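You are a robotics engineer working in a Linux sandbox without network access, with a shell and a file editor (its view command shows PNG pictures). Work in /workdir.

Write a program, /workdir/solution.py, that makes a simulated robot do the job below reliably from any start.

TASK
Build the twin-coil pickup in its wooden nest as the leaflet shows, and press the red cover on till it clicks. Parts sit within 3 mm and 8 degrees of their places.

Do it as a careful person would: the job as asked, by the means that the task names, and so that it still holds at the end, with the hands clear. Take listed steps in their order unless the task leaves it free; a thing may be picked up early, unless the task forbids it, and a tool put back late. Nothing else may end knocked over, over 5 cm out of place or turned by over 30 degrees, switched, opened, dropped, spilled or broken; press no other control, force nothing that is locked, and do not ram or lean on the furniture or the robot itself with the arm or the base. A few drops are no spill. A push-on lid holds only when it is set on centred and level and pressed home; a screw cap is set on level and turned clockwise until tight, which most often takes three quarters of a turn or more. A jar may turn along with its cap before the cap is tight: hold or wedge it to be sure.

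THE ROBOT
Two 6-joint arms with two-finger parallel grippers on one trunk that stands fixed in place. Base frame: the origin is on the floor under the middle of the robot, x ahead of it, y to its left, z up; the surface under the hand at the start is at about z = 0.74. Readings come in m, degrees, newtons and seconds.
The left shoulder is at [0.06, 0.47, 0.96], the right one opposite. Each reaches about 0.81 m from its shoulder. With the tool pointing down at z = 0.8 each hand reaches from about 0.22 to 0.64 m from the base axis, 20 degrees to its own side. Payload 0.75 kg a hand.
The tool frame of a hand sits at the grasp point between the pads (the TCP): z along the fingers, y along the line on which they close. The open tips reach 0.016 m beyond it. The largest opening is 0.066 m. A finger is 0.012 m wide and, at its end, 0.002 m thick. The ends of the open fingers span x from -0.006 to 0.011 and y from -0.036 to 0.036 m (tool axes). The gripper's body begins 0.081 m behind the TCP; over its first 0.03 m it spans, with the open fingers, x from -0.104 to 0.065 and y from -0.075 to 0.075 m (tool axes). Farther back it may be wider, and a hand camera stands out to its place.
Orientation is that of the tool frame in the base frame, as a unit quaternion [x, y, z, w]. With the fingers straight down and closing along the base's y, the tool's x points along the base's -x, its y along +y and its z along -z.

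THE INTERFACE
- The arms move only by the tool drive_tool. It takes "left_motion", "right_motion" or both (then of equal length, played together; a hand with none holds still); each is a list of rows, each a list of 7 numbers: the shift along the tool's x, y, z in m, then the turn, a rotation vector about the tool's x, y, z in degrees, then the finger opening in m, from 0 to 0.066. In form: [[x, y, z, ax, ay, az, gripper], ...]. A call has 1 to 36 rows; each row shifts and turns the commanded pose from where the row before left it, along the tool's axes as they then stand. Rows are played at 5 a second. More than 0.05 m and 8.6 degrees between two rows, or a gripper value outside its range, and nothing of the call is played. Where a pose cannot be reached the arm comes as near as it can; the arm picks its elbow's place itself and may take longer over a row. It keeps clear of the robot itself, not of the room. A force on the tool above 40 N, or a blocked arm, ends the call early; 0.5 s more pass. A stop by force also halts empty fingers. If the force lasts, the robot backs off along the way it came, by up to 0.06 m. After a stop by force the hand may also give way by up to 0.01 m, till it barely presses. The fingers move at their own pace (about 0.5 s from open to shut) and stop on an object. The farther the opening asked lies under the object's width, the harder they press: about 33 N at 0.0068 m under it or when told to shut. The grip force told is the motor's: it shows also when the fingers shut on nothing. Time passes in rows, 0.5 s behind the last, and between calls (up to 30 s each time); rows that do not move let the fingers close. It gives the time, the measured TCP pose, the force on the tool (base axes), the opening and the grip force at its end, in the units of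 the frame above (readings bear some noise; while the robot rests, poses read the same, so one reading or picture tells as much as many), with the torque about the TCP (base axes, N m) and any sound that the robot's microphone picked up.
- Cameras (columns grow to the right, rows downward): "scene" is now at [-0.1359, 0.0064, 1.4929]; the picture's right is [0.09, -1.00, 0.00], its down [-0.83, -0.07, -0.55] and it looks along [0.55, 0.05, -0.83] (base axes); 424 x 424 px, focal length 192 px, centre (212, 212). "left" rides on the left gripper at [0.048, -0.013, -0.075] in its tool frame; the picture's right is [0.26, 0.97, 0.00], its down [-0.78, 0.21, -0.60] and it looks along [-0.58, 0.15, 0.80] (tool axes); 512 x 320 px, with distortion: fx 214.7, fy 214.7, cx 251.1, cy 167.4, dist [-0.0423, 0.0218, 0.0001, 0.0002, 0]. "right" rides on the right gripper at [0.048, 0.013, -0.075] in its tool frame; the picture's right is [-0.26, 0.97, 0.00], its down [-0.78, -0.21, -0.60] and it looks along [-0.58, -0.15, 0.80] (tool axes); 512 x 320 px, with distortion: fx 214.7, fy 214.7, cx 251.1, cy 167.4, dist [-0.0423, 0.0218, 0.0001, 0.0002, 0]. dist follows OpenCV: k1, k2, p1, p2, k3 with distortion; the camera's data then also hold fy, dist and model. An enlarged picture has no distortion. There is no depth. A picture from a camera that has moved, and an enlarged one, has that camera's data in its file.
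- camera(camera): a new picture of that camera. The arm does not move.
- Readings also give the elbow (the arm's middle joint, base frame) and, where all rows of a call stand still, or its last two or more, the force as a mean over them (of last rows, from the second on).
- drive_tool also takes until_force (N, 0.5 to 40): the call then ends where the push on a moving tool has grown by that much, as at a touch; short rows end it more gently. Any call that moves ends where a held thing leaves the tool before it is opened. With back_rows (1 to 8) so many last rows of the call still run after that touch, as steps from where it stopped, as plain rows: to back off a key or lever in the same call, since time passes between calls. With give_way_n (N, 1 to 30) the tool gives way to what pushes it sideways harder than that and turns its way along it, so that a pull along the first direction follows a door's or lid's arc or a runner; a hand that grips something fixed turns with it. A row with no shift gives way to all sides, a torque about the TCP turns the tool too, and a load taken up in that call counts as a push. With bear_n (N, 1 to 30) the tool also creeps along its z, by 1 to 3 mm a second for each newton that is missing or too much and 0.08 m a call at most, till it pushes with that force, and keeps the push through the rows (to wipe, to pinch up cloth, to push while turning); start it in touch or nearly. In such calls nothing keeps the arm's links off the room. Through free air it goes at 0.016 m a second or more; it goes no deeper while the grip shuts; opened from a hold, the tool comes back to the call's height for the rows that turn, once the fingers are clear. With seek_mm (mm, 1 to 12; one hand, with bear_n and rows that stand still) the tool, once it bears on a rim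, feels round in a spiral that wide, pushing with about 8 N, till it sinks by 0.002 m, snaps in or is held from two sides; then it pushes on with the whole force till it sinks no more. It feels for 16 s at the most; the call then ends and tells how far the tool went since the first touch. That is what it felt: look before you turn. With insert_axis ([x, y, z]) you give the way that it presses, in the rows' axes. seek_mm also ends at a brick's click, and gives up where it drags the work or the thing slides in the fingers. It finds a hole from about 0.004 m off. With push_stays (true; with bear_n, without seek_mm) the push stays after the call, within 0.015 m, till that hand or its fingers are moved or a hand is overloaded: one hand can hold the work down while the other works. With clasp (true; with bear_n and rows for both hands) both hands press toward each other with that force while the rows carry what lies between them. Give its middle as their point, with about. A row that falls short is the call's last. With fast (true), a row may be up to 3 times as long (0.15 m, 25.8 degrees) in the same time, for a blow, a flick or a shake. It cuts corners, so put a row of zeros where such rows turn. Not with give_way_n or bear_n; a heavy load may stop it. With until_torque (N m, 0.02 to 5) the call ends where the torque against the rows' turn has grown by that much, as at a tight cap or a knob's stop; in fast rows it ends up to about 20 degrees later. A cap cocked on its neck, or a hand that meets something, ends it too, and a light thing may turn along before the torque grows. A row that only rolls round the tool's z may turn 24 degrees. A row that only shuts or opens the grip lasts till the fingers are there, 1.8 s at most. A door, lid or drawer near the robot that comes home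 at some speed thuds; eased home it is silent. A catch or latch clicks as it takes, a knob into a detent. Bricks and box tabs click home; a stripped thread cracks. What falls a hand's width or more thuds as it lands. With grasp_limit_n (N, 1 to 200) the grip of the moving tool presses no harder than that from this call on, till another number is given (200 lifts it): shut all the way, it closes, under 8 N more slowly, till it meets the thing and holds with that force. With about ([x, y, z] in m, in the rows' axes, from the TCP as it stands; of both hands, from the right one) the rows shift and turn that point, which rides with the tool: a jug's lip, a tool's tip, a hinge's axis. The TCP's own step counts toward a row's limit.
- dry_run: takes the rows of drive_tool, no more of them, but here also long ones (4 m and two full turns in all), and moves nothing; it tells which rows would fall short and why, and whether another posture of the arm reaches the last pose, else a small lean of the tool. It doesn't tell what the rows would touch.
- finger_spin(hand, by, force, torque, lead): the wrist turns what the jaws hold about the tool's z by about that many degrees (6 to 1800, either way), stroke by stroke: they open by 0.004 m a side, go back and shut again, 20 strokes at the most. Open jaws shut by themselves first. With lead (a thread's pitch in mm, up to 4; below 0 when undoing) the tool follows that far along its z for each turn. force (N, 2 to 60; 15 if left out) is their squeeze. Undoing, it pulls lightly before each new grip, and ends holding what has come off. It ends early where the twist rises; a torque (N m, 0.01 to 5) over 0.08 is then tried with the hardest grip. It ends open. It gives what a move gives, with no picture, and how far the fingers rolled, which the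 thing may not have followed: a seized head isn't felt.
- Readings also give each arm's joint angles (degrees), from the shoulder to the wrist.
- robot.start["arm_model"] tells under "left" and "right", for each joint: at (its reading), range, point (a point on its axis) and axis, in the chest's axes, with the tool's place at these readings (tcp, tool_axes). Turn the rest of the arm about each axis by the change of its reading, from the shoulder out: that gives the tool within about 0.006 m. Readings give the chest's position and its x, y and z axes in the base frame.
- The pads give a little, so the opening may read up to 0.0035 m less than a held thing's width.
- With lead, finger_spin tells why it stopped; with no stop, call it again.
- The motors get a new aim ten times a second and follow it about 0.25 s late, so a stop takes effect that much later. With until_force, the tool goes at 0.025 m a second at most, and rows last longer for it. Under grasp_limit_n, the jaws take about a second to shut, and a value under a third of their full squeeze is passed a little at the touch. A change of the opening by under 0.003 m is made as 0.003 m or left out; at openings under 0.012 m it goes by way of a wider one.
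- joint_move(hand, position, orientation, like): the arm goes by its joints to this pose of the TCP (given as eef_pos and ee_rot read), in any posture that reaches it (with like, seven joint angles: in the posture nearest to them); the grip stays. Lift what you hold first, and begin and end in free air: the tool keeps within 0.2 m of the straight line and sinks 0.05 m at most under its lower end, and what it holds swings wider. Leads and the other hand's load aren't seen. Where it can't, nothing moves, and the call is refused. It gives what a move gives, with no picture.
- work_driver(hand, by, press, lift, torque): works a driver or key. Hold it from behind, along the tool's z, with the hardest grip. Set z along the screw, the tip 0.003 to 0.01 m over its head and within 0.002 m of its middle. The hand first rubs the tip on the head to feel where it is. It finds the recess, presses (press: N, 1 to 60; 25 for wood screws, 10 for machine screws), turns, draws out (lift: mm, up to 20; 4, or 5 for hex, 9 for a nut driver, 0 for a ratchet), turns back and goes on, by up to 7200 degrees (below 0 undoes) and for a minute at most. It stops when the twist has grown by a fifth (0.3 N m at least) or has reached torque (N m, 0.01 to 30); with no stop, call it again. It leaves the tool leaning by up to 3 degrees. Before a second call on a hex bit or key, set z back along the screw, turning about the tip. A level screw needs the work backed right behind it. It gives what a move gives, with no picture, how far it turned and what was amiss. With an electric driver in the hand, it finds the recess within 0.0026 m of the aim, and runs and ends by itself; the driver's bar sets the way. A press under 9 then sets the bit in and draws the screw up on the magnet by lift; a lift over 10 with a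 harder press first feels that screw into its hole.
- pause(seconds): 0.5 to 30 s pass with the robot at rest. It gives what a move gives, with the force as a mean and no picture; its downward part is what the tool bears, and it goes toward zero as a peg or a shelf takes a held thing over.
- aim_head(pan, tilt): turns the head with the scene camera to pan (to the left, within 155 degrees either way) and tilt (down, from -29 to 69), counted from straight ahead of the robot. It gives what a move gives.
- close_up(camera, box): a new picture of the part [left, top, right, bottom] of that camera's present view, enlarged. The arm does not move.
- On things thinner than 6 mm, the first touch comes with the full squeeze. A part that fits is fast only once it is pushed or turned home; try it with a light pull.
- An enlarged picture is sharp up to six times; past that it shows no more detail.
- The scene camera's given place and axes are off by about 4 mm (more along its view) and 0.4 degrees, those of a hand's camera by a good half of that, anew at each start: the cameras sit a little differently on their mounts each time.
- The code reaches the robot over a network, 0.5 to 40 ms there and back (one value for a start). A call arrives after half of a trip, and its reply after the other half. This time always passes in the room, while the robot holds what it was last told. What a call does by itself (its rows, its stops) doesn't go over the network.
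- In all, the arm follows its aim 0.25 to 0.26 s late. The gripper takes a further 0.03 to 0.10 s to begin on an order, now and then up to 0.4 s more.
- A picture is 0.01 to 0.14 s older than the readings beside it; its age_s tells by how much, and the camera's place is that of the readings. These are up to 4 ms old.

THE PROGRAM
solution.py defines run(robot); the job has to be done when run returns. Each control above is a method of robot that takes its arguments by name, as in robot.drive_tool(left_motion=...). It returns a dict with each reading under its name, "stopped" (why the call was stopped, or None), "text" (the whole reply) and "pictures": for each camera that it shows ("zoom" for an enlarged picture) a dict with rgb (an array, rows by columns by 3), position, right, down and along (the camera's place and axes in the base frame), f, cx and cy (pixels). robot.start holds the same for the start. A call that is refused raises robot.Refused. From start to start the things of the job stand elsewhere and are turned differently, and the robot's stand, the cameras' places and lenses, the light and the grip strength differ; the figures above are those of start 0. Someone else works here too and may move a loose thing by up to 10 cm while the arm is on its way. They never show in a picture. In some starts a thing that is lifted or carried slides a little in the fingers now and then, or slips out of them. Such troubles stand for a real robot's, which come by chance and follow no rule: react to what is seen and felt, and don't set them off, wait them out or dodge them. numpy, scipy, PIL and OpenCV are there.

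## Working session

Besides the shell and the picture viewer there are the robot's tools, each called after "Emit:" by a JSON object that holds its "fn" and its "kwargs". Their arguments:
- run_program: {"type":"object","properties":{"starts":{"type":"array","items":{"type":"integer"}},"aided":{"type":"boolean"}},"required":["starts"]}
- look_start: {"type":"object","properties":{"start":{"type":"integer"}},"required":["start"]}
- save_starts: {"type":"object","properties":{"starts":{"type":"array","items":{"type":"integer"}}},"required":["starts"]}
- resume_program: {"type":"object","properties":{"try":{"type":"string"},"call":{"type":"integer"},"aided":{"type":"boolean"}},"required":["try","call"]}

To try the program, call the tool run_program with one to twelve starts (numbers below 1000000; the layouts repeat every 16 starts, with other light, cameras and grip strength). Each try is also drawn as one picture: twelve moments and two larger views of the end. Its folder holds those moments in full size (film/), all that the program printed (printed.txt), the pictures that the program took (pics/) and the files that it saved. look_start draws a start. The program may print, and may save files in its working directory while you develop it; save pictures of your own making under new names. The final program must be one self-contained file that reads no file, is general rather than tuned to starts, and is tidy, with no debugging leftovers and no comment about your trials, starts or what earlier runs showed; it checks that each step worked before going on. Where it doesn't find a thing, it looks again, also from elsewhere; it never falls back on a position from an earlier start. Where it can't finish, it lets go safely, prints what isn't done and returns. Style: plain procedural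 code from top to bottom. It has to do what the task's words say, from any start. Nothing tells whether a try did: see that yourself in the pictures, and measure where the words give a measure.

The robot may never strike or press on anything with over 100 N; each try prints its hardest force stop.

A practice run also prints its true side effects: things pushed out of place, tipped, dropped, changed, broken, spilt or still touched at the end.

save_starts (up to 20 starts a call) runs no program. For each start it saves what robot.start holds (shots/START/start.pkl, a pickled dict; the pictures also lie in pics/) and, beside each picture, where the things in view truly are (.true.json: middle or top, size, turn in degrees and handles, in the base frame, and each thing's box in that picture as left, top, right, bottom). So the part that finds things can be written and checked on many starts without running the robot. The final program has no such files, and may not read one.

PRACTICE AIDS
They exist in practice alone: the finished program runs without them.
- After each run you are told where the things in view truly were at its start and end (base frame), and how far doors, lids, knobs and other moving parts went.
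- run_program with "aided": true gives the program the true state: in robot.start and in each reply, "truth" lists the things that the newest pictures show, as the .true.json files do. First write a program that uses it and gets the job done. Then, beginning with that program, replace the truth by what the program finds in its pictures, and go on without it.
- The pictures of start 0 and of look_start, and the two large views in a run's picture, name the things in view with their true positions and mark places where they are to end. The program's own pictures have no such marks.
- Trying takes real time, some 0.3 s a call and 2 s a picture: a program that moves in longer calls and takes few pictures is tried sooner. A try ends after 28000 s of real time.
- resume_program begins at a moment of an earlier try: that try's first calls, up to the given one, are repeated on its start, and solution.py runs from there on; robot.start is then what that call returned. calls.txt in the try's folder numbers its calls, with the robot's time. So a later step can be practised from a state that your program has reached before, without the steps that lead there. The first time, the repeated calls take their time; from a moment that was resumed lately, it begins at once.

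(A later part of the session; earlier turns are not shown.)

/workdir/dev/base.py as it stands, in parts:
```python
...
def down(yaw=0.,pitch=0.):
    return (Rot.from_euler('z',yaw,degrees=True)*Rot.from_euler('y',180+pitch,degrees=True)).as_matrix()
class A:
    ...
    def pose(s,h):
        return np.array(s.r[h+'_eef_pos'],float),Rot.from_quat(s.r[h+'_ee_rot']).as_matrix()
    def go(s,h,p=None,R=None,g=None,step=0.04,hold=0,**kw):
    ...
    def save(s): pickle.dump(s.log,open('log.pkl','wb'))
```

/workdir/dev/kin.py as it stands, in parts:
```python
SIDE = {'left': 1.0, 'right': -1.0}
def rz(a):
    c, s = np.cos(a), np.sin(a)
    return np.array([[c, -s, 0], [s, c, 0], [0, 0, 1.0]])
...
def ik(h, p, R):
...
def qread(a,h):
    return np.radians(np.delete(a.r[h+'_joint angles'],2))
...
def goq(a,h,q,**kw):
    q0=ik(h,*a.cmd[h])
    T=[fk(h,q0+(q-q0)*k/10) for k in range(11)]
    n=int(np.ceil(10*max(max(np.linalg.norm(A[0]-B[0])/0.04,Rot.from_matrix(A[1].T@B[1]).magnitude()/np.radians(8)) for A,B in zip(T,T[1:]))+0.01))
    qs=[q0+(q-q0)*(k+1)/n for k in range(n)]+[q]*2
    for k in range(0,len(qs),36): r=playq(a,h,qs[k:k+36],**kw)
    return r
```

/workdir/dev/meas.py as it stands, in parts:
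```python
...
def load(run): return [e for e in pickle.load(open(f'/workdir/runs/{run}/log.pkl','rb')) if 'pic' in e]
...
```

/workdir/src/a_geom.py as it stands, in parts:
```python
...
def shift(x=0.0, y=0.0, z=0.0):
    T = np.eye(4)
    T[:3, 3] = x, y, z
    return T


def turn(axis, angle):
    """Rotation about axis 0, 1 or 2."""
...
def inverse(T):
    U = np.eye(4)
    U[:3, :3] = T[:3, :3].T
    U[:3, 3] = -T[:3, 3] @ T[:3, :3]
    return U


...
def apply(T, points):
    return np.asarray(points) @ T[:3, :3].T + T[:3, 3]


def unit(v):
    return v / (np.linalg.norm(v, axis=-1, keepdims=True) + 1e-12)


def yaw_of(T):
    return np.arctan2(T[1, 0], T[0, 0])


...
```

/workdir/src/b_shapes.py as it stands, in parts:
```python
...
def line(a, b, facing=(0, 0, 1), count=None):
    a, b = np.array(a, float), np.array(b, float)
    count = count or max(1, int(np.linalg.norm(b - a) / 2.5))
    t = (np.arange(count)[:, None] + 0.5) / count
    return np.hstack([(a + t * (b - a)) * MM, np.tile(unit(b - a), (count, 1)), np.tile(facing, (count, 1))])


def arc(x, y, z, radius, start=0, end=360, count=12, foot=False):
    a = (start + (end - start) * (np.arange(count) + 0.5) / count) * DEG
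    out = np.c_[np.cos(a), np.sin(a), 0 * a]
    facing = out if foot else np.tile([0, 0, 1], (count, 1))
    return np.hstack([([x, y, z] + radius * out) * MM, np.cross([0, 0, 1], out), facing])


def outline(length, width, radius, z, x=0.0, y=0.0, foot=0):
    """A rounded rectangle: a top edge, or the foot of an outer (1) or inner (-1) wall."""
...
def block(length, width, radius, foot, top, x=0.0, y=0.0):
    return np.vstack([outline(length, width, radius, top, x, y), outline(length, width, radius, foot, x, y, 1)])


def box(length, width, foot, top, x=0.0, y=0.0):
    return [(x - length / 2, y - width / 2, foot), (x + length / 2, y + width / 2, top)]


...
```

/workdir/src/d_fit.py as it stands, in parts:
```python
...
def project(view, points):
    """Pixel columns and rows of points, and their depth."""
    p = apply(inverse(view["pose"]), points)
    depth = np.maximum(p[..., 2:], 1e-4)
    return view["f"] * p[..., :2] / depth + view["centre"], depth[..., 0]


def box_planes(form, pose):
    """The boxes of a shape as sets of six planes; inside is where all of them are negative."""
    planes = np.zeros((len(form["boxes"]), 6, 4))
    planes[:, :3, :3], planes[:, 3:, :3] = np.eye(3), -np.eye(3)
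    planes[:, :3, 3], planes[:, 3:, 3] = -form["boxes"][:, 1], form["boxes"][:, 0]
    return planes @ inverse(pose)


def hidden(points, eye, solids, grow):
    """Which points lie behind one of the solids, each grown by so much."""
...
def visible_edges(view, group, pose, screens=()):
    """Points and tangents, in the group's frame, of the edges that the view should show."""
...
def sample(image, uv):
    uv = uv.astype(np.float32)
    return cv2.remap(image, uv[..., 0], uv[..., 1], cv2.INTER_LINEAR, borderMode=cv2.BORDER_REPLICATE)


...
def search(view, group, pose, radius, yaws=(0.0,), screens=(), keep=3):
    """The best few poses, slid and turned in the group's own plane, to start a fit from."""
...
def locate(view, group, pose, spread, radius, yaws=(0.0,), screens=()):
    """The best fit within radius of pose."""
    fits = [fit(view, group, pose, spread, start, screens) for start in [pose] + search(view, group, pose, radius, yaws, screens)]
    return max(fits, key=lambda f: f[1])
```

```bash
cd /workdir; cat dev/base.py dev/kin.py - > solution.py <<'E'
def run(robot):
    sys.stdout=open('out.txt','w')
    np.set_printoptions(suppress=True,linewidth=200,precision=2)
    a=A(robot); h='right';a.quiet=1
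    a.go('left',[0.3,0.4,1.0],down())
    R=down(90,-25)@rz(np.pi);p=np.array([0.48,-0.05,0.86])
    goq(a,h,ik(h,p+[0,0,.03],R))
    def err():
        qc=ik(h,*a.cmd[h]); qq=qread(a,h)
        return np.r_[np.degrees((qq+ik(h,*a.pose(h)))/2-qc),1e3*(a.pose(h)[0]-a.cmd[h][0])]
    for tag,kw in [('one',{}),('hold',dict(hold=2)),('sub',dict(step=0.00051)),('gw',dict(give_way_n=30)),('gwhold',dict(give_way_n=30,hold=2))]:
        a.go(h,p+[0,0,.03]);a.r=robot.pause(seconds=10);a.go(h,p)
        E=[]
        for k in range(24):
            a.go(h,p-[0,0,0.003*(k+1)],**kw);E.append(err())
        E=np.array(E);print(tag,'mean',E.mean(0),'sd',E.std(0),'diffsd/1.4',np.diff(E,axis=0).std(0)/1.414)
        if tag in('one','sub'): print(E.T)
    a.go(h,p+[0,0,.03],g=0.0);a.go(h,p)
    for k in range(3):
        a.go(h,bear_n=3,insert_axis=(R.T@[0,0,-1]).tolist());print(a.r['time'],err(),a.r[h+'_force'],[l for l in a.r['text'].split('\n') if not l.startswith(('left','right','chest','head'))])
    a.save();sys.stdout.flush()
E
```

```text
(no output)
```

Emit:
{"fn": "run_program", "kwargs": {"starts": [0], "aided": true}}

```text
start 0: the program ran to its end; ended at 200 s after 142 calls; force stops 0; side effects: none; picture: runs/013_start0/film.png
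truly, at the start (base frame, m): green pickup base middle [0.358, -0.019, 0.762], turned -92.0 degrees; grey bar magnet middle [0.298, -0.211, 0.744], turned -68.0 degrees; wound coil middle [0.549, -0.199, 0.747], turned -120.0 degrees; grey bar magnet middle [0.478, -0.179, 0.744], turned 65.0 degrees; wound coil middle [0.39, -0.213, 0.747], turned -168.0 degrees; steel pole piece middle [0.509, 0.055, 0.75], turned -70.0 degrees; steel pole piece middle [0.614, 0.176, 0.75], turned 100.0 degrees; steel pole piece middle [0.63, -0.169, 0.75], turned -125.0 degrees; steel pole piece middle [0.418, 0.168, 0.75], turned 98.0 degrees; steel pole piece middle [0.43, 0.027, 0.75], turned -172.0 degrees; steel pole piece middle [0.33, 0.075, 0.75], turned -76.0 degrees; steel pole piece middle [0.366, 0.162, 0.75], turned -156.0 degrees; steel pole piece middle [0.302, 0.164, 0.75], turned -58.0 degrees; red pickup cover middle [0.619, -0.021, 0.754], turned 89.0 degrees; silver knurled nut middle [0.375, 0.255, 0.744], turned -90.0 degrees; silver knurled nut middle [0.435, 0.255, 0.744], turned -90.0 degrees
truly, at the end (base frame, m): green pickup base middle [0.358, -0.019, 0.762], turned -92.0 degrees; grey bar magnet middle [0.298, -0.211, 0.744], turned -68.0 degrees; wound coil middle [0.549, -0.199, 0.747], turned -120.0 degrees; grey bar magnet middle [0.478, -0.179, 0.744], turned 65.0 degrees; wound coil middle [0.39, -0.213, 0.747], turned -168.0 degrees; steel pole piece middle [0.509, 0.055, 0.75], turned -70.0 degrees; steel pole piece middle [0.614, 0.176, 0.75], turned 100.0 degrees; steel pole piece middle [0.63, -0.169, 0.75], turned -125.0 degrees; steel pole piece middle [0.418, 0.168, 0.75], turned 98.0 degrees; steel pole piece middle [0.43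, 0.027, 0.75], turned -172.0 degrees; steel pole piece middle [0.33, 0.075, 0.75], turned -76.0 degrees; steel pole piece middle [0.366, 0.162, 0.75], turned -156.0 degrees; steel pole piece middle [0.302, 0.164, 0.75], turned -58.0 degrees; red pickup cover middle [0.619, -0.021, 0.754], turned 89.0 degrees; tapered control panel middle [0.37, 0.4, 0.751], turned -90.0 degrees; silver knurled nut middle [0.375, 0.255, 0.744], turned -90.0 degrees
```

```bash
cd /workdir; cat $(ls -d runs/* | tail -1)/out.txt
```

```text
one mean [-0.03 -0.77 -0.3   0.07  0.27  0.17  1.86  1.55  9.42] sd [0.01 0.1  0.14 0.06 0.08 0.08 0.26 0.22 0.64] diffsd/1.4 [0.01 0.06 0.08 0.05 0.07 0.07 0.18 0.15 0.47]
[[-0.02 -0.03 -0.02 -0.02 -0.01 -0.02 -0.03 -0.01 -0.03 -0.02 -0.02 -0.02 -0.03 -0.04 -0.02 -0.02 -0.03 -0.03 -0.02 -0.03 -0.02 -0.05 -0.04 -0.04]
 [-0.63 -0.59 -0.66 -0.7  -0.73 -0.66 -0.84 -0.74 -0.8  -0.87 -0.86 -0.79 -0.67 -0.63 -0.73 -0.8  -0.78 -0.85 -0.85 -0.93 -0.87 -0.95 -0.71 -0.73]
 [-0.28 -0.54 -0.49 -0.48 -0.54 -0.53 -0.27 -0.34 -0.23 -0.14 -0.15 -0.24 -0.37 -0.5  -0.38 -0.27 -0.27 -0.25 -0.21 -0.18 -0.11 -0.06 -0.18 -0.16]
 [ 0.05  0.03  0.06  0.04  0.02  0.03  0.17 -0.01  0.15  0.09  0.09  0.01 -0.03  0.01  0.05  0.05  0.09  0.08  0.07  0.11  0.12  0.21  0.12  0.09]
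 [ 0.22  0.36  0.28  0.32  0.39  0.3   0.22  0.37  0.23  0.16  0.21  0.25  0.41  0.5   0.28  0.23  0.19  0.22  0.22  0.27  0.18  0.15  0.27  0.35]
 [ 0.23  0.27  0.11  0.25  0.27  0.25  0.17  0.31  0.11  0.18  0.09  0.23  0.22  0.19  0.09  0.2   0.18  0.18  0.13  0.09  0.02 -0.07  0.18  0.18]
 [ 1.4   2.1   1.8   1.9   2.    2.2   1.8   1.4   1.6   1.6   1.5   1.6   1.7   1.9   2.2   2.    2.2   2.2   2.1   2.1   1.9   2.1   1.8   1.5 ]
 [ 1.2   1.5   1.7   1.7   1.8   1.9   1.8   1.3   1.5   1.4   1.4   1.3   1.2   1.5   1.9   1.7   1.6   1.6   1.7   1.5   1.6   1.7   1.5   1.1 ]
 [ 8.2   8.9   9.2   9.7  10.2   9.6  10.5   9.2   9.5   9.6   9.9   9.    8.7   9.    9.7   9.5   9.4   9.8   9.8  10.3   9.8  10.2   8.3   8.1 ]]
hold mean [-0.09 -0.82 -0.1   0.14  0.2   0.04  1.77  0.91  9.17] sd [0.03 0.08 0.15 0.04 0.11 0.06 0.3  0.23 0.59] diffsd/1.4 [0.01 0.06 0.07 0.03 0.08 0.04 0.12 0.1  0.38]
sub mean [-0.   -0.34 -0.44  0.13  0.07  0.16  2.07  1.96  6.13] sd [0.05 0.32 0.23 0.05 0.1  0.11 0.6  0.88 2.07] diffsd/1.4 [0.01 0.07 0.04 0.04 0.07 0.04 0.21 0.16 0.54]
[[-0.02 -0.04 -0.03 -0.05 -0.05 -0.05 -0.06 -0.04 -0.05 -0.05 -0.03 -0.04 -0.02 -0.05 -0.02 -0.01  0.01  0.04  0.05  0.07  0.08  0.07  0.09  0.1 ]
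 [-0.9  -0.72 -0.81 -0.81 -0.74 -0.65 -0.61 -0.57 -0.57 -0.42 -0.34 -0.38 -0.25 -0.11 -0.14 -0.19 -0.26  0.03 -0.07 -0.04  0.01  0.03  0.06  0.23]
 [ 0.07 -0.1  -0.06 -0.11 -0.15 -0.23 -0.28 -0.34 -0.35 -0.44 -0.45 -0.51 -0.59 -0.64 -0.62 -0.62 -0.62 -0.7  -0.58 -0.65 -0.6  -0.63 -0.73 -0.7 ]
 [ 0.12  0.16  0.06  0.19  0.19  0.19  0.19  0.11  0.18  0.13  0.09  0.07  0.07  0.12  0.03  0.07  0.05  0.14  0.17  0.15  0.21  0.2   0.13  0.14]
 [ 0.09  0.2   0.21  0.15  0.11  0.08  0.13  0.05  0.07  0.25  0.05  0.13  0.12  0.18  0.14 -0.04 -0.01  0.07 -0.03 -0.06 -0.13 -0.14  0.02 -0.05]
 [-0.02  0.03  0.06  0.04  0.02  0.06  0.05  0.11  0.09  0.14  0.12  0.1   0.1   0.13  0.28  0.28  0.36  0.22  0.26  0.29  0.25  0.26  0.29  0.33]
 [ 0.6   0.9   0.9   1.5   1.6   1.9   2.2   2.4   2.3   2.1   2.4   2.6   2.6   2.7   2.4   3.    2.8   2.4   2.3   2.3   1.9   2.2   2.    1.6 ]
 [ 0.7   0.6   0.6   1.    1.1   1.4   1.3   1.5   1.6   1.5   1.6   1.6   2.    1.9   1.9   2.6   2.9   2.6   2.7   3.1   3.1   3.2   3.4   3.2 ]
 [ 8.8   7.9   8.7   9.2   8.7   8.1   8.1   8.1   7.7   6.8   6.2   6.7   5.9   5.    5.    5.6   6.1   3.9   4.2   4.2   3.4   3.5   3.7   1.7 ]]
gw mean [ 0.2   0.17 -0.99  0.08 -0.05  0.33  2.17  4.73  4.11] sd [0.01 0.07 0.11 0.05 0.06 0.07 0.36 0.26 0.59] diffsd/1.4 [0.01 0.07 0.08 0.04 0.06 0.07 0.27 0.21 0.56]
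gwhold mean [ 0.19 -0.   -0.67  0.14 -0.15  0.24  1.57  4.07  4.12] sd [0.01 0.06 0.09 0.06 0.08 0.05 0.26 0.21 0.49] diffsd/1.4 [0.01 0.06 0.08 0.05 0.07 0.05 0.21 0.21 0.36]
198.5 [ 0.2   0.23 -0.1   0.26 -0.53 -0.05 -0.4   3.   -1.4 ] [2.8, 3.0, 2.8] ['time: 198.5']
199.2 [ 0.2   0.24 -0.09  0.26 -0.54 -0.1  -0.4   3.   -1.6 ] [2.0, 1.7, 2.5] ['time: 199.2']
200.0 [ 0.19  0.29 -0.01  0.38 -0.82 -0.26  0.1   3.4  -1.7 ] [2.9, 2.6, 1.9] ['time: 200.0']
```

```bash
cd /workdir
sed -n 5,8p runs/013_start0/calls.txt | cut -c1-300; cat runs/010_start0/pics/011_zoom.json; echo; cat runs/005_start0/solution.py | tail -22; cat runs/005_start0/pics/004_zoom.json
python3 - <<'E'
import json
for s in range(16):
    d=f'runs/004_start{s}' if 1<=s<=8 else f'runs/005_start{s}'
    T={}
    for L in json.load(open(d+'/truth.json')):
        for t in L: T[tuple(t['centre'])]=t
    print(s,sum('pole' in t['name'] for t in T.values()),[(t['name'][:12],t['centre'],t.get('size')) for t in T.values() if 'tape' in t['name'] and 'panel' not in t['name']][:1],[t['centre'] for t in T.values() if 'panel' in t['name']])
E
```

```text
5 17.4 s drive_tool
6 18.1 s drive_tool
7 18.8 s drive_tool
8 19.5 s drive_tool
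{"position": [0.3857, -0.086, 0.9306], "right": [-0.6161, -0.777, 0.1295], "down": [-0.7619, 0.6295, 0.1525], "along": [-0.2, -0.0047, -0.9798], "f": 280.5, "cx": 249.5, "cy": 222.9, "age_s": 0.03}
import numpy as np, json
def run(robot):
    rows=[[0,0.035,-0.005,0,0,0,0.066]]*10
    r=robot.drive_tool(left_motion=rows,right_motion=[[0,-0.035,-0.005,0,0,0,0.066]]*10)
    r=robot.aim_head(pan=2,tilt=51)
    r=robot.camera(camera='scene')
    p=r['pictures']['scene']
    T=[]
    def px(P):
        d=np.array(P)-p['position']
        return p['cx']+p['f']*d@p['right']/(d@p['along']),p['cy']+p['f']*d@p['down']/(d@p['along'])
    for P,h in [((0.46,0.03,0.74),76),((0.44,0.17,0.74),40),((0.44,-0.14,0.74),40)]:
        u,v=px(P)
        r=robot.close_up(camera='scene',box=[int(u-h),int(v-h),int(u+h),int(v+h)])
        T.append(r.get('truth'))
    json.dump(T,open('truth.json','w'))
{"position": [-0.1302, 0.0029, 1.4999], "right": [0.0366, -0.9993, 0.0], "down": [-0.7762, -0.0284, -0.6299], "along": [0.6295, 0.023, -0.7767], "f": 534.9, "cx": 217.6, "cy": 203.6, "age_s": 0.045}0 8 [] [[0.37, 0.4, 0.751]]
1 8 [] [[0.32, 0.4, 0.751]]
2 8 [] [[0.37, 0.4, 0.751]]
3 8 [] [[0.37, 0.5, 0.751]]
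4 8 [] [[0.32, 0.4, 0.751]]
5 8 [] []
6 8 [] []
7 8 [] []
8 8 [] []
9 8 [] [[0.32, 0.5, 0.751]]
10 8 [] []
11 8 [] [[0.37, 0.4, 0.751]]
12 8 [('red tape gun', [0.489, -0.328, 0.769], [0.307, 0.125, 0.058])] []
13 8 [] [[0.32, 0.45, 0.751]]
14 8 [] []
15 8 [] []
```

```bash
cd /workdir; python3 - <<'E'
s=open('src/b_shapes.py').read()
i=s.index('def box(')
s=s[:i]+'''def slab(length, width, radius, foot, top, x=0.0, y=0.0):
    """Boxes that fill a block with rounded corners."""
    insets = [(0.03, 0.76), (0.3, 0.3), (0.76, 0.03)] if radius else [(0, 0)]
    halves = [(length / 2 - a * radius, width / 2 - b * radius) for a, b in insets]
    return [[(x - a, y - b, foot), (x + a, y + b, top)] for a, b in halves]


def shape(edges, boxes, rods=()):
    return {"edges": np.vstack(edges), "boxes": np.reshape(boxes, (-1, 2, 3)) * MM, "rods": np.reshape(rods, (-1, 5)) * MM}


CORNERS = [(1, 1), (1, -1), (-1, 1), (-1, -1)]
HOLES = [-28.5, -9.5, 9.5, 28.5]
ROW, PIN = 11.6, 42.0


def nest_shape():
    a, b, wall, gap, floor, top = 54.9, 28.9, 5.55, 16.25, 14, 18.7
    edges, boxes = [block(140, 90, 6.5, 0.5, floor)], slab(140, 90, 6.5, 0, floor)
    for s, u in CORNERS:
        boxes += slab(wall, b + wall, 0, 0, top, s * (a + wall / 2), u * (b + wall) / 2)
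        boxes += slab(a - gap, wall, 0, 0, top, s * (a + gap) / 2, u * (b + wall / 2))
        edges.append(arc(63 * s, 39 * u, floor + 0.2, 3.1))
        path = np.array([(a, 0), (a, b), (gap, b), (gap, b + wall), (a + wall, b + wall), (a + wall, 0)]) * [s, u]
        for p, q, facing in zip(path, path[1:], [(-s, 0, 0), (0, -u, 0), (-s, 0, 0), (0, u, 0), (s, 0, 0)]):
            edges += [line((*p, top), (*q, top)), line((*p, floor), (*q, floor), facing)]
    return shape(edges, boxes)


def base_shape():
    edges = [block(108, 56, 4.4, 0.4, 2), block(98.6, 46.7, 3.2, 2, 6)]
    boxes = slab(108, 56, 4.4, 0, 2) + slab(98, 9.8, 0, 0, 6)
    for s in (1, -1):
        edges += [outline(73.4, 13.4, 0, 6, 0, s * ROW), outline(73.4, 13.4, 0, 2, 0, s * ROW, -1)]
        boxes += slab(93, 5, 0, 0, 6, 0, s * 20.8) + slab(12.6, 42, 0, 0, 6, s * 43)
    for s, u in CORNERS:
        edges.append(arc(s * PIN, u * ROW, 23.75, 1.1, count=6))
        boxes += slab(2.7, 2.7, 0, 0, 23, s * PIN, u * ROW)
    return shape(edges, boxes, [(s * PIN, u * ROW, 6, 21, 1.9) for s, u in CORNERS])


SHAPES = {
    "nest": nest_shape(),
    "rack": shape([block(72, 160, 4.7, 0.5, 15)] + [arc(x, y, 15, 5.2) for x in (-20, 20) for y in (-60, -20, 20, 60)],
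                  slab(72, 160, 4.7, 0, 15)),
    "rest": shape([block(8, 48, 0, 0.5, 10, x) for x in (-34, 34)] + [block(92, 16, 0, 0.5, 3)],
                  slab(8, 48, 0, 0, 10, -34) + slab(8, 48, 0, 0, 10, 34) + slab(92, 16, 0, 0, 3)),
    "base": base_shape(),
    "magnet": shape([block(71.9, 11.9, 0, 0.5, 7.8)], slab(71.9, 11.9, 0, 0, 7.8)),
    "coil": shape([block(95.9, 21.9, 10.95, 12.8, 14), outline(95.9, 21.9, 10.95, 0.5, foot=1)]
                  + [arc(x, 0, 14, 5.0, count=16) for x in HOLES] + [arc(x, 0, 14, 2.4) for x in (-PIN, PIN)],
                  slab(95.9, 21.9, 10.95, 12.8, 14) + slab(92, 18, 9, 0, 13) + slab(95.9, 21.9, 10.95, 0, 1.2)),
    "pole": shape([arc(0, 0, 21.2, 4.0, count=16), arc(0, 0, 0.8, 4.7, count=12, foot=True)],
                  slab(9.4, 9.4, 4.7, 0, 20.8), [(0, 0, 1.5, 20, 4.7)]),
    "cover": shape([block(104, 51.9, 5.5, 0.5, 28)] + [arc(x, y, 28, 5.3, count=16) for x in HOLES for y in (-ROW, ROW)],
                   slab(104, 51.9, 5.5, 0, 28)),
}
SIZES = {"base": (108, 56, 6), "magnet": (72, 12, 8), "coil": (96, 22, 14), "pole": (9.4, 9.4, 21.2), "cover": (104, 52, 28)}

# Where the fixtures stand and where the parts belong, seen from the nest, in the leaflet's order.
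FIXTURES = {"nest": shift(), "rack": shift(x=0.155), "rest": shift(y=0.117)}
SEATS = {
    "base": [shift(z=0.014)],
    "magnet": [shift(0, y * MM, 0.016) for y in (-ROW, ROW)],
    "coil": [shift(0, y * MM, 0.024) for y in (-ROW, ROW)],
    "pole": [shift(x * MM, y * MM, 0.024) for y in (-ROW, ROW) for x in HOLES],
    "cover": [shift(z=0.016)],
}


def finger_shape(opening):
    """The finger edges that a hand's camera sees, in the tool's frame."""
    edges = []
    for s in (1, -1):
        y, inner, back = s * opening / 2 / MM, (0, -s, -0.07), (0, 0, -1)
        edges += [line((8.7, y + s * 1.55, 16), (14.55, y + s * 15.0, -14), back), line((8.7, y, 16), (-1.3, y, 16), inner, 6),
                  line((8.7, y, 16), (14.55, y + s * 2.85, -14), back), line((-1.3, y, 16), (-11.8, y + s * 2.85, -14), inner)]
    return shape(edges, [])


def finger_planes(opening):
    """The fingers as solids of six planes each, in the tool's frame."""
    y, solids = opening / 2 / MM, []
    for s in (1, -1):
        solids.append([(0, 0, 1, -16), (0, 0, -1, -70), (1, 0, 0.22, -12.2), (-1, 0, 0.35, -6.9),
                       (0, -s, -0.095, y + 1.5), (0, s, 0.45, -y - 8.75)])
        solids.append([(0.45, 0, 1, 31), (0, 0, -1, -70), (1, 0, 0, -30), (-1, 0, 0, -25), (0, -s, 0, y + 4), (0, s, 0, -y - 26)])
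    return np.array(solids) * [1, 1, 1, MM]

'''
open('src/b_shapes.py','w').write(s)
E
cat > dev/off.py <<'E'
import pickle,sys,json,glob,time
for f in sorted(glob.glob('/workdir/src/*.py')): exec(compile(open(f).read(),f,'exec'))
np.set_printoptions(precision=2,suppress=True,linewidth=190)
OPP=np.array([[.33,.34,.33],[1,-1,0],[-.5,-.5,1]],np.float32)
def mkview(p):
    C=np.eye(4);C[:3,:3]=Rotation.from_matrix(np.c_[p['right'],p['down'],p['along']]).as_matrix();C[:3,3]=p['position']
    return dict(rgb=p['rgb'],colour=cv2.GaussianBlur(p['rgb'].astype(np.float32)@OPP.T,(0,0),0.6),f=p['f'],centre=np.array([p['cx'],p['cy']])-0.5,pose=C,fingers=np.zeros((0,6,4)))
def loadpic(f):
    p=json.load(open(f+'.json'));p['rgb']=cv2.imread(f+'.png')[:,:,::-1].copy();return p
def draw(view,group,pose,im=None,col=(0,255,255),screens=(),s=2):
    if im is None: im=cv2.resize(view['rgb'][:,:,::-1],None,fx=s,fy=s,interpolation=cv2.INTER_CUBIC)
    e=visible_edges(view,group,pose,screens)
    for u in project(view,apply(pose,e[:,:3]))[0]: cv2.circle(im,tuple(np.round(((u+.5)*s-.5)*8).astype(int).tolist()),6,col,-1,cv2.LINE_AA,3)
    return im
def ldir(s): return f'/workdir/runs/004_start{s}' if 1<=s<=8 else f'/workdir/runs/005_start{s}'
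def kindof(t): return next((k for k in ['base','magnet','coil','pole','cover'] if k in t['name']),None)
def ltruth(s):
    T={}
    for L in json.load(open(ldir(s)+'/truth.json')):
        for t in L: T[tuple(t['centre'])]=t
    return [t for t in T.values() if kindof(t)]
E
cat > /tmp/t9.py <<'E'
exec(open('/workdir/dev/off.py').read())
G=[(SHAPES[k],a) for k,a in FIXTURES.items()]
out={}
for s in range(16):
    t=time.time()
    v=mkview(loadpic(ldir(s)+'/pics/004_zoom'))
    fits=[]
    for y in (-.1,0,.1):
      for x in (.42,.52):
        N0=shift(x,y,TABLE)@turn(2,np.pi/2)
        for st in search(v,G,N0,0.055,keep=1):
            fits.append(fit(v,G,st,[.01,.01,1e-4,1e-4,1e-4,.03]))
    N,sh,_=max(fits,key=lambda f:f[1])
    N1=shift(*(np.round((N[:2,3]-[.48,-.055])/.05)*.05+[.48,-.055]),TABLE)@turn(2,np.pi/2)
    print(s,N[:2,3]*1e3,round(yaw_of(N)/DEG,1),round(sh,2),N1[:2,3]*1e3,round(time.time()-t,1))
    V=[]
    T,sh,_=fit(v,G,N,[.01,.01,.005,.007,.007,.03])
    for k in (5,6):
        w=mkview(loadpic(ldir(s)+f'/pics/00{k}_zoom'));w['pose']=N1@inverse(T)@w['pose'];V.append(w)
    out[s]=(N1,V,ltruth(s))
pickle.dump(out,open('/workdir/dev/lay.pkl','wb'))
E
python3 /tmp/t9.py
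```

```text
0 [469.28 -59.05] 90.1 0.83 [480. -55.] 0.5
1 [427.69 -62.64] 90.1 0.88 [430. -55.] 0.5
2 [484.19 -53.95] 90.5 0.86 [480. -55.] 0.5
3 [485.52  39.88] 90.3 0.84 [480.  45.] 0.5
4 [434.6  -65.23] 90.2 0.86 [430. -55.] 0.5
5 [428.77  -6.46] 90.3 0.85 [430.  -5.] 0.5
6 [ 536.46 -100.03] 90.2 0.87 [ 530. -105.] 0.5
7 [473.69 -59.48] 89.8 0.91 [480. -55.] 0.5
8 [434.32  -1.5 ] 90.2 0.89 [430.  -5.] 0.4
9 [429.21  43.8 ] 90.0 0.84 [430.  45.] 0.5
10 [429.38  86.45] 90.0 0.86 [430.  95.] 0.5
11 [486.38 -58.18] 90.1 0.89 [480. -55.] 0.4
12 [480.25  -8.06] 90.4 0.89 [480.  -5.] 0.5
13 [431.28  -6.21] 90.2 0.8 [430.  -5.] 0.5
14 [488.25 -48.34] 90.4 0.8 [480. -55.] 0.4
15 [429.95  93.55] 90.3 0.85 [430.  95.] 0.5
```

```bash
cd /workdir; cat > /tmp/t10.py <<'E'
exec(open('/workdir/dev/off.py').read())
L=pickle.load(open('/workdir/dev/lay.pkl','rb'))
items,K=pickle.load(open('/workdir/dev/items2.pkl','rb'))
def col(v,P):
    uv,d=project(v,np.array(P)[None]);h,w=v['rgb'].shape[:2]
    if d[0]<.03 or d[0]/v['f']>.0016 or not(4<uv[0,0]<w-4 and 4<uv[0,1]<h-4) or hidden(np.array(P)[None],v['pose'][:3,3],v['fingers'],.004)[0]: return None
    c=np.log(sample(cv2.blur(v['rgb'].astype(np.float32),(3,3)),uv[None])[0,0]+4)
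    return np.array([c[1],c[0]-c[1],c[2]-c[1]])
sets=[(f's{s}',N,V,tr) for s,(N,V,tr) in L.items()]+[(run[-2:]+h,items[0]['pose'],[I['view'] for I in items if I['run']==run and I['h']==h and I['share']>.6],L[s][2]) for run,s in [('010_start0',0),('010_start18',2)] for h in SIDE]
A={}
for name,N,V,tr in sets:
    C={}
    for v in V:
        pts=[('nest',apply(N,[x,y,z])) for x,y,z in [(0,0,.014),(.03,0,.014),(-.03,0,.014),(.155,0,.015),(.155,.06,.015),(.155,-.06,.015)]]+[('mat',apply(N,[x,y,0])) for x,y in[(.095,0),(-.09,0),(0,-.07),(0,.07),(.1,.1),(-.1,-.1)]]+[('wood',apply(N,[.232,y,0])) for y in(-.1,0,.1)]+[('blue',apply(N,[.27,y,0])) for y in(-.1,0,.1)]+[('nut',apply(N,[.31+.007,y,.004])) for y in(.105,.045)]
        for t in tr:
            k=kindof(t);p=np.array(t['centre'])+[0,0,t['size'][2]/2]
            if t['tilt']: continue
            if k=='base': p[2]-=.018
            pts.append((k,p))
            if k=='pole': pts.append(('side',p-[0,0,.008]+.0047*unit((v['pose'][:3,3]-p)*[1,1,0])))
        for k,p in pts:
            c=col(v,p)
            if c is not None: C.setdefault(k,[]).append(c)
    ref=np.median(C['mat'],0);print(name,ref,np.median(C['nest'],0)-ref)
    for k in C: A.setdefault((k,name[0]=='s'),[]).extend(np.array(C[k])-ref)
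for k in sorted(A): print(k,len(A[k]),*np.percentile(A[k],[3,15,50,85,97],axis=0).T)
E
python3 /tmp/t10.py
```

```text
s0 [ 4.97  0.03 -0.18] [ 0.14  0.23 -0.25]
s1 [ 5.19  0.01 -0.16] [ 0.11  0.18 -0.23]
s2 [ 5.17  0.11 -0.28] [ 0.09  0.18 -0.23]
s3 [ 5.14  0.14 -0.25] [ 0.1   0.18 -0.25]
s4 [ 5.18  0.09 -0.25] [ 0.08  0.19 -0.24]
s5 [ 4.86  0.09 -0.25] [ 0.09  0.22 -0.26]
s6 [ 5.19  0.1  -0.2 ] [ 0.09  0.17 -0.22]
s7 [ 4.78  0.1  -0.25] [ 0.25  0.23 -0.27]
s8 [ 4.79  0.06 -0.19] [ 0.27  0.23 -0.26]
s9 [ 4.92  0.04 -0.22] [ 0.22  0.23 -0.26]
s10 [ 4.9   0.1  -0.26] [ 0.09  0.24 -0.27]
s11 [ 4.99  0.09 -0.19] [ 0.17  0.22 -0.26]
s12 [ 5.02  0.07 -0.23] [ 0.25  0.17 -0.2 ]
s13 [ 4.99  0.1  -0.25] [ 0.13  0.22 -0.26]
s14 [ 5.03  0.06 -0.2 ] [ 0.17  0.22 -0.24]
s15 [ 4.96  0.08 -0.22] [ 0.09  0.23 -0.26]
t0left [ 4.89  0.03 -0.15] [ 0.13  0.23 -0.24]
t0right [ 4.87  0.09 -0.2 ] [ 0.16  0.23 -0.24]
18left [ 5.07  0.09 -0.22] [ 0.06  0.22 -0.23]
18right [ 4.98  0.08 -0.21] [ 0.15  0.22 -0.23]
('base', False) 58 [-0.54 -0.23 -0.04  0.04  0.11] [-0.53 -0.49 -0.45 -0.37 -0.33] [-0.03 -0.01  0.    0.03  0.04]
('base', True) 9 [-0.12 -0.11 -0.05 -0.01  0.02] [-0.49 -0.46 -0.43 -0.42 -0.41] [-0.02 -0.01 -0.    0.    0.01]
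('blue', False) 82 [-0.61 -0.56 -0.37 -0.28 -0.18] [-0.2  -0.2  -0.18 -0.16  0.01] [0.06 0.25 0.26 0.28 0.28]
('blue', True) 45 [-0.55 -0.47 -0.4  -0.3  -0.23] [-0.2  -0.19 -0.17 -0.16 -0.15] [0.24 0.25 0.25 0.26 0.27]
('coil', False) 46 [-1.14 -1.06 -0.87 -0.6  -0.41] [-0.04 -0.03 -0.01  0.02  0.07] [-0.02  0.11  0.15  0.16  0.18]
('coil', True) 34 [-1.16 -1.12 -1.   -0.89 -0.69] [-0.03 -0.02 -0.    0.01  0.02] [0.13 0.14 0.15 0.16 0.17]
('cover', False) 21 [-1.13 -1.02 -0.88 -0.54 -0.44] [0.71 0.84 1.24 1.32 1.33] [-0.07 -0.06 -0.04  0.01  0.01]
('cover', True) 22 [-1.13 -1.11 -1.04 -0.96 -0.92] [1.23 1.25 1.28 1.33 1.34] [-0.12 -0.11 -0.09 -0.07 -0.05]
('magnet', False) 43 [-0.67 -0.25 -0.18 -0.11 -0.04] [-0.04 -0.04 -0.03 -0.01  0.05] [0.   0.1  0.17 0.18 0.19]
('magnet', True) 39 [-0.32 -0.26 -0.15 -0.04  0.  ] [-0.04 -0.04 -0.03 -0.02 -0.01] [0.16 0.17 0.18 0.18 0.18]
('mat', False) 654 [-0.49 -0.22  0.    0.12  0.19] [-0.01 -0.01  0.    0.01  0.21] [-0.22 -0.02  0.    0.01  0.02]
('mat', True) 128 [-0.89 -0.13  0.    0.06  0.16] [-0.12 -0.01  0.    0.01  0.04] [-0.03 -0.01  0.    0.01  0.15]
('nest', False) 650 [-0.21 -0.04  0.12  0.23  0.3 ] [0.19 0.21 0.23 0.24 0.26] [-0.28 -0.26 -0.24 -0.21 -0.2 ]
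('nest', True) 112 [0.05 0.08 0.13 0.24 0.28] [0.15 0.17 0.22 0.23 0.24] [-0.28 -0.27 -0.25 -0.22 -0.2 ]
('nut', False) 14 [-1.02 -0.87 -0.58 -0.14 -0.07] [-0.11 -0.1  -0.07 -0.03 -0.03] [0.13 0.14 0.16 0.18 0.19]
('nut', True) 26 [-0.09 -0.    0.08  0.14  0.23] [-0.16 -0.05 -0.04 -0.04 -0.03] [0.1  0.14 0.15 0.16 0.17]
('pole', False) 492 [-0.12  0.03  0.33  0.62  0.68] [-0.09 -0.08 -0.05 -0.02  0.01] [0.01 0.12 0.16 0.2  0.22]
('pole', True) 147 [-0.08  0.01  0.14  0.36  0.42] [-0.05 -0.05 -0.03 -0.02 -0.01] [0.1  0.12 0.14 0.16 0.16]
('side', False) 547 [-0.86 -0.66 -0.38 -0.19 -0.05] [-0.02 -0.    0.02  0.07  0.14] [-0.13 -0.08 -0.03  0.01  0.03]
('side', True) 148 [-0.54 -0.37 -0.28 -0.16 -0.09] [-0.02 -0.01  0.01  0.09  0.13] [-0.16 -0.09 -0.    0.02  0.06]
('wood', False) 177 [0.   0.1  0.25 0.37 0.43] [0.06 0.1  0.11 0.12 0.2 ] [-0.23 -0.17 -0.15 -0.14 -0.13]
('wood', True) 48 [-0.23  0.18  0.25  0.36  0.4 ] [-0.24  0.05  0.11  0.12  0.14] [-0.18 -0.17 -0.16 -0.12 -0.07]
```

```bash
cd /workdir; cat > src/e_find.py <<'E'

# ---------------------------------------------------------------- finding the loose parts
# A thing is a dict with its kind and pose. A tint is log brightness, log red / green and
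# log blue / green, each counted from the colour of the mat.

TINTS = {  # lowest and highest tint of the face that looks up
    "cover": ((-2.0, 0.6, -0.3), (0.0, 2.0, 0.3)),
    "base": ((-1.5, -0.9, -0.12), (0.5, -0.22, 0.12)),
    "coil": ((-1.5, -0.09, 0.06), (-0.4, 0.09, 0.24)),
    "magnet": ((-0.6, -0.08, 0.1), (0.2, 0.04, 0.23)),
    "pole": ((-0.25, -0.1, 0.08), (1.0, 0.04, 0.3)),
}
LIES = [  # kind, pose at rest on the table, and length, width and height in mm of the face that looks up
    ("cover", shift(), (104, 52, 28)),
    ("base", shift(), (108, 56, 9)),
    ("coil", shift(), (90, 21, 14)),
    ("magnet", shift(), (72, 12, 8)),
    ("pole", shift(), (7, 7, 21.2)),
    ("pole", shift(-10.6 * MM, 0, 4.7 * MM) @ turn(1, np.pi / 2), (19, 5, 8.5)),
]
AREA = np.array([(-0.29, -0.225), (0.34, 0.22)])  # where parts are looked for, seen from the nest
FLAT = np.array([5 * MM, 5 * MM, 0.3 * MM, 0.003, 0.003, 0.2])
TILTED = np.array([8 * MM, 8 * MM, 5 * MM, 0.15, 0.15, 0.2])


def tint(rgb):
    r, g, b = np.moveaxis(np.log(rgb + 4), -1, 0)
    return np.stack([g, r - g, b - g], axis=-1)


def likeness(view, kind):
    """How much each pixel is coloured like this kind of part."""
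    low, high = TINTS[kind]
    margin = np.minimum(view["tint"] - low, high - view["tint"]) / [0.2, 0.04, 0.04]
    return np.clip(0.5 + margin.min(axis=2), 0, 1).astype(np.float32)


def solids_of(things):
    return [(SHAPES[t["kind"]], t["pose"]) for t in things]


def middle(thing):
    return apply(thing["pose"], [0, 0, SIZES[thing["kind"]][2] / 2 * MM])


def in_sight(view, points, screens=(), grow=2 * MM):
    uv, depth = project(view, points)
    seen = (depth > 0.02) & (uv > 2).all(axis=1) & (uv < np.array(view["rgb"].shape[1::-1]) - 3).all(axis=1)
    solids = np.vstack([view["fingers"]] + [box_planes(*s) for s in screens])
    seen[seen] = ~hidden(points[seen], view["pose"][:3, 3], solids, grow)
    return seen


def silhouette(view, screens):
    """The pixels that these solids cover."""
    mask = np.zeros(view["rgb"].shape[:2], np.uint8)
    for form, at in screens:
        for corners in form["boxes"]:
            uv, depth = project(view, apply(at, np.stack(np.meshgrid(*corners.T), axis=-1).reshape(-1, 3)))
            if depth.min() > 0.01:
                cv2.fillConvexPoly(mask, cv2.convexHull(np.round(uv).astype(np.int32)), 1)
    return cv2.dilate(mask, np.ones((3, 3), np.uint8))


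def patches(view, nest, likely, free, face):
    """Flat poses at which a patch of the face's size stands out in the map, the clearest first."""
    length, width, height = face
    cell = 1.0 if length < 30 else 2.0
    grid = np.stack(np.meshgrid(*[np.arange(*span, cell * MM) for span in AREA.T], [height * MM]), axis=-1)[:, :, 0]
    uv, depth = project(view, apply(nest, grid))
    uv[(depth < 0.02) | (depth > 1.3 * cell * MM * view["f"])] = -9
    top, known = [cv2.remap(m.astype(np.float32), uv.astype(np.float32), None, cv2.INTER_LINEAR) for m in (likely * free, free)]
    half = int((np.hypot(length, width) / 2 + 8) / cell)
    x, y = np.meshgrid(*[np.arange(-half, half + 1) * cell] * 2)
    yaws, scores = np.arange(0, 180, 180 if length == width else 15 if length < 30 else 7.5) * DEG, []
    for yaw in yaws:
        u, v = x * np.cos(yaw) + y * np.sin(yaw), y * np.cos(yaw) - x * np.sin(yaw)
        out = np.maximum(np.abs(u) - length / 2, np.abs(v) - width / 2)
        inner, rim = [(k / k.sum()).astype(np.float32) for k in (out < 0, (out > 1.5) & (out < 5))]
        shown = np.maximum(cv2.filter2D(known, -1, inner), 0.6)
        scores.append(cv2.filter2D(top, -1, inner) / shown - cv2.filter2D(top, -1, rim))
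    best, way = np.max(scores, axis=0), np.argmax(scores, axis=0)
    found = []
    while best.max() > 0.33 and len(found) < 16:
        i, j = np.unravel_index(np.argmax(best), best.shape)
        found.append((best[i, j], nest @ shift(*grid[i, j, :2]) @ turn(2, yaws[way[i, j]])))
        cv2.circle(best, (int(j), int(i)), int((length / 3 + 5) / cell), 0, -1)
    return found


def measure(view, kind, pose, spread, radius, screens, yaws=(0.0,)):
    """Fits one part; spread is given along the table, with x along the part. Returns its pose and the share of edges found."""
    lying = kind == "pole" and abs(pose[2, 2]) < 0.5
    centre, along = middle({"kind": kind, "pose": pose}), pose[:3, 2 if lying else 0]
    if lying and along @ (view["pose"][:3, 3] - centre) < 0:
        pose = pose @ shift(z=21.2 * MM) @ turn(0, np.pi)
    flat = shift(*centre) @ turn(2, np.arctan2(along[1], along[0]))
    lie = inverse(flat) @ pose
    T, share, _ = locate(view, [(SHAPES[kind], lie)], flat, spread, radius, yaws, screens)
    return T @ lie, share


def detect(view, nest, fixed):
    """The loose parts that the view shows, beside the fixed solids."""
    things = []
    for kind in TINTS:
        screens = fixed + solids_of(things)
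        free = view["clear"] * (1 - silhouette(view, solids_of(t for t in things if t["kind"] != "magnet")))
        likely, found = likeness(view, kind), []
        for _, lie, face in [entry for entry in LIES if entry[0] == kind]:
            for score, flat in patches(view, nest, likely, free, face):
                yaws = (0.0,) if face[0] == face[1] else np.array([-1, 0, 1]) * 3.5 / face[0]
                pose, share = measure(view, kind, shift(z=0.003 * (kind == "base")) @ flat @ lie,
                                      TILTED if kind == "base" else FLAT, face[0] / 20 * MM, screens, yaws)
                found.append({"kind": kind, "pose": pose, "share": share, "score": score})
        view.setdefault("all", []).extend(found)
        for thing in sorted(found, key=lambda t: -t["share"] - t["score"]):
            if thing["share"] > 0.45 and all(np.linalg.norm(middle(thing) - middle(t)) > 0.015 for t in things):
                things.append(thing)
    return things

E
cat > /tmp/t11.py <<'E'
exec(open('/workdir/dev/off.py').read())
L=pickle.load(open('/workdir/dev/lay.pkl','rb'))
R={}
for s,(N,V,tr) in L.items():
    fixed=[(SHAPES[k],N@a) for k,a in FIXTURES.items()]
    t0=time.time();hit=set()
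    for v in V:
        t=tint(cv2.GaussianBlur(v['rgb'].astype(np.float32),(0,0),0.8))
        P=apply(N,np.stack(np.meshgrid(np.arange(-.2,.2,.01),np.arange(-.15,.15,.01),[0]),-1).reshape(-1,3));P=P[in_sight(v,P,fixed)]
        v['tint']=t-np.median(sample(t,project(v,P)[0][None])[0],0);v['clear']=np.ones(t.shape[:2],np.uint8)
        th=detect(v,N,fixed)
        for c in v['all']:
            lying=abs(c['pose'][2,2])<.5
            d=[np.linalg.norm(middle(c)+[0,0,.009*(c['kind']=='base')]-t['centre']) if kindof(t)==c['kind'] and lying==(t['tilt']>45) else 9 for t in tr]
            ok=min(d)<(.012 if c['kind']=='base' else .004)
            if ok: hit.add(int(np.argmin(d)))
            R.setdefault((c['kind'],bool(lying),bool(ok)),[]).append((round(float(c['share']),2),round(float(c['score']),2),s,round(min(d)*1e3,1),*np.round(apply(inverse(N),middle(c))[:2]*1e3).astype(int).tolist()))
    print(s,round(time.time()-t0,1),[(kindof(t),np.round(apply(inverse(N),t['centre'])*1e3).tolist(),t['tilt']) for k,t in enumerate(tr) if k not in hit])
for k in sorted(R):
    a=sorted(R[k],key=lambda x:(x[0]+x[1])*(1 if k[2] else -1));print(k,len(a),'err',np.percentile([x[3] for x in a],[50,90]));print('   ',str([tuple(float(y) if i<2 else int(y) for i,y in enumerate(x)) for x in a[:9]]))
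E
python3 /tmp/t11.py
```

```text
0 7.3 [('pole', [231.0, -134.0, 10.0], 0)]
1 7.3 [('pole', [114.0, -186.0, 10.0], 0), ('pole', [80.0, -156.0, 10.0], 0), ('cover', [-49.0, -138.0, 14.0], 0)]
2 6.7 []
3 6.3 [('cover', [33.0, -135.0, 14.0], 0)]
4 6.7 [('pole', [155.0, -170.0, 10.0], 0), ('cover', [44.0, -144.0, 14.0], 0)]
5 6.4 [('pole', [175.0, -184.0, 10.0], 0), ('cover', [37.0, -115.0, 14.0], 0)]
6 5.7 [('pole', [85.0, 17.0, 18.0], 0), ('cover', [6.0, -145.0, 14.0], 0)]
7 6.7 [('pole', [158.0, -154.0, 10.0], 0), ('pole', [-25.0, -57.0, 10.0], 0), ('cover', [-6.0, -118.0, 14.0], 0)]
8 7.6 [('pole', [-45.0, -56.0, 10.0], 0), ('cover', [-12.0, -108.0, 14.0], 0)]
9 7.1 [('pole', [233.0, -35.0, 10.0], 0), ('cover', [102.0, -147.0, 14.0], 0)]
10 6.4 [('cover', [220.0, -135.0, 14.0], 0)]
11 6.9 [('cover', [39.0, -102.0, 14.0], 0)]
12 6.3 []
13 6.5 [('cover', [28.0, -102.0, 14.0], 0)]
14 6.2 [('pole', [232.0, -101.0, 10.0], 0), ('cover', [53.0, -110.0, 14.0], 0)]
15 6.1 [('pole', [208.0, -153.0, 10.0], 0), ('cover', [19.0, -93.0, 14.0], 0)]
('base', False, False) 43 err [35.  43.9]
    [(0.55, 0.69, 12, 36, 19, 159), (0.55, 0.65, 2, 33, 46, 138), (0.51, 0.61, 13, 35, 34, 113), (0.51, 0.6, 14, 39, 12, 115), (0.52, 0.53, 0, 33, 68, 117), (0.51, 0.43, 13, 33, -33, 113), (0.41, 0.52, 0, 39, 74, 116), (0.51, 0.4, 0, 33, 5, 116), (0.44, 0.47, 5, 24, -186, 99)]
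('base', False, True) 20 err [2.2  6.46]
    [(0.58, 0.7, 10, 2, -21, 89), (0.86, 0.78, 7, 1, 282, 88), (0.85, 0.82, 0, 7, 36, 118), (0.83, 0.86, 14, 2, 49, 108), (0.86, 0.84, 11, 1, 168, -120), (0.84, 0.86, 14, 2, 49, 108), (0.85, 0.86, 3, 4, 173, 142), (0.86, 0.87, 0, 1, 36, 121), (0.82, 0.91, 2, 1, 78, 139)]
('coil', False, False) 41 err [37.7 38.1]
    [(0.59, 0.36, 1, 37, -101, 13), (0.54, 0.39, 0, 37, -150, 53), (0.57, 0.33, 8, 37, -103, -95), (0.47, 0.42, 15, 38, -95, 28), (0.52, 0.35, 10, 37, -30, -80), (0.49, 0.37, 0, 38, -165, 127), (0.5, 0.36, 0, 37, -177, -51), (0.5, 0.34, 0, 37, -111, -88), (0.48, 0.36, 1, 37, -177, 13)]
('coil', False, True) 35 err [0.5 0.9]
    [(0.67, 0.63, 10, 1, -36, -116), (0.98, 0.44, 8, 1, 119, -158), (0.97, 0.5, 14, 0, -145, -115), (0.98, 0.52, 3, 0, -152, -116), (0.97, 0.53, 9, 1, -177, -137), (0.99, 0.52, 4, 0, -166, -86), (0.98, 0.54, 8, 0, -140, -104), (0.99, 0.53, 13, 0, -178, -103), (0.98, 0.54, 14, 0, -180, 30)]
('cover', False, False) 79 err [25.7  45.52]
    [(0.38, 0.94, 6, 24, 6, -120), (0.51, 0.77, 11, 23, 39, -78), (0.56, 0.7, 15, 22, 15, -71), (0.46, 0.79, 5, 22, 40, -92), (0.44, 0.8, 4, 22, 52, -123), (0.46, 0.75, 2, 24, 88, -113), (0.43, 0.75, 3, 23, 21, -115), (0.45, 0.73, 5, 22, 40, -92), (0.49, 0.69, 8, 22, -11, -86)]
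('cover', False, True) 3 err [0.3  0.54]
    [(0.99, 0.5, 2, 0, 98, -135), (1.0, 0.55, 0, 0, 34, -139), (0.89, 0.77, 12, 0, -20, -108)]
('magnet', False, False) 147 err [ 32.   242.26]
    [(0.97, 0.94, 9, 162, 65, 215), (0.96, 0.94, 4, 172, -6, 219), (0.98, 0.9, 1, 144, -175, 219), (0.96, 0.92, 9, 184, 96, 219), (0.92, 0.95, 4, 273, 101, 215), (0.96, 0.91, 4, 200, 24, 219), (0.91, 0.95, 9, 141, -8, 219), (0.97, 0.88, 9, 203, 125, 219), (0.95, 0.87, 1, 149, -209, 215)]
('magnet', False, True) 39 err [0.4  0.82]
    [(0.79, 0.77, 6, 0, 78, 34), (0.78, 0.88, 13, 1, -88, 137), (0.84, 0.89, 3, 0, -127, -1), (0.88, 0.86, 11, 0, -199, -80), (0.97, 0.79, 4, 1, -178, -166), (0.88, 0.89, 9, 0, -177, 136), (0.94, 0.85, 2, 0, -33, -149), (0.91, 0.88, 7, 0, -159, 56), (0.87, 0.92, 8, 0, -8, 72)]
('pole', False, False) 371 err [ 91.  261.1]
    [(0.75, 0.85, 6, 10, 85, 10), (0.62, 0.96, 10, 89, -106, 123), (0.75, 0.82, 1, 111, 48, -49), (0.73, 0.71, 8, 95, -34, 96), (0.66, 0.77, 1, 110, 48, -50), (0.68, 0.71, 8, 95, -34, 96), (0.66, 0.72, 1, 83, -146, 72), (0.54, 0.8, 7, 52, 176, 117), (0.55, 0.77, 0, 252, -120, 201)]
('pole', False, True) 136 err [0.8 1.1]
    [(0.88, 0.5, 10, 0, -120, -158), (0.83, 0.55, 11, 0, -158, -152), (0.73, 0.68, 6, 0, 206, -120), (0.91, 0.51, 13, 1, 227, -59), (0.77, 0.66, 12, 1, 252, -152), (0.88, 0.56, 4, 1, 213, -128), (0.78, 0.67, 1, 1, 246, -132), (0.9, 0.55, 2, 0, 233, -56), (0.88, 0.59, 2, 1, 16, -153)]
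('pole', True, False) 490 err [9000. 9000.]
    [(0.94, 0.83, 10, 9000, -109, 121), (0.97, 0.73, 14, 9000, 147, 87), (0.94, 0.73, 5, 9000, -3, -219), (0.93, 0.72, 5, 9000, 60, -219), (0.99, 0.61, 8, 9000, 93, 182), (0.96, 0.63, 1, 146, 29, 79), (0.79, 0.78, 9, 466, 312, 107), (0.92, 0.63, 1, 128, 79, 58), (0.82, 0.72, 3, 9000, 312, 111)]
('pole', True, True) 6 err [1.5  2.45]
    [(0.77, 0.83, 13, 2, -170, 105), (0.81, 0.8, 1, 0, -150, 57), (0.65, 0.98, 7, 2, 178, 102), (0.84, 0.84, 1, 0, 46, -66), (0.82, 0.89, 1, 1, 46, -66), (0.85, 0.95, 9, 2, -153, 138)]
```

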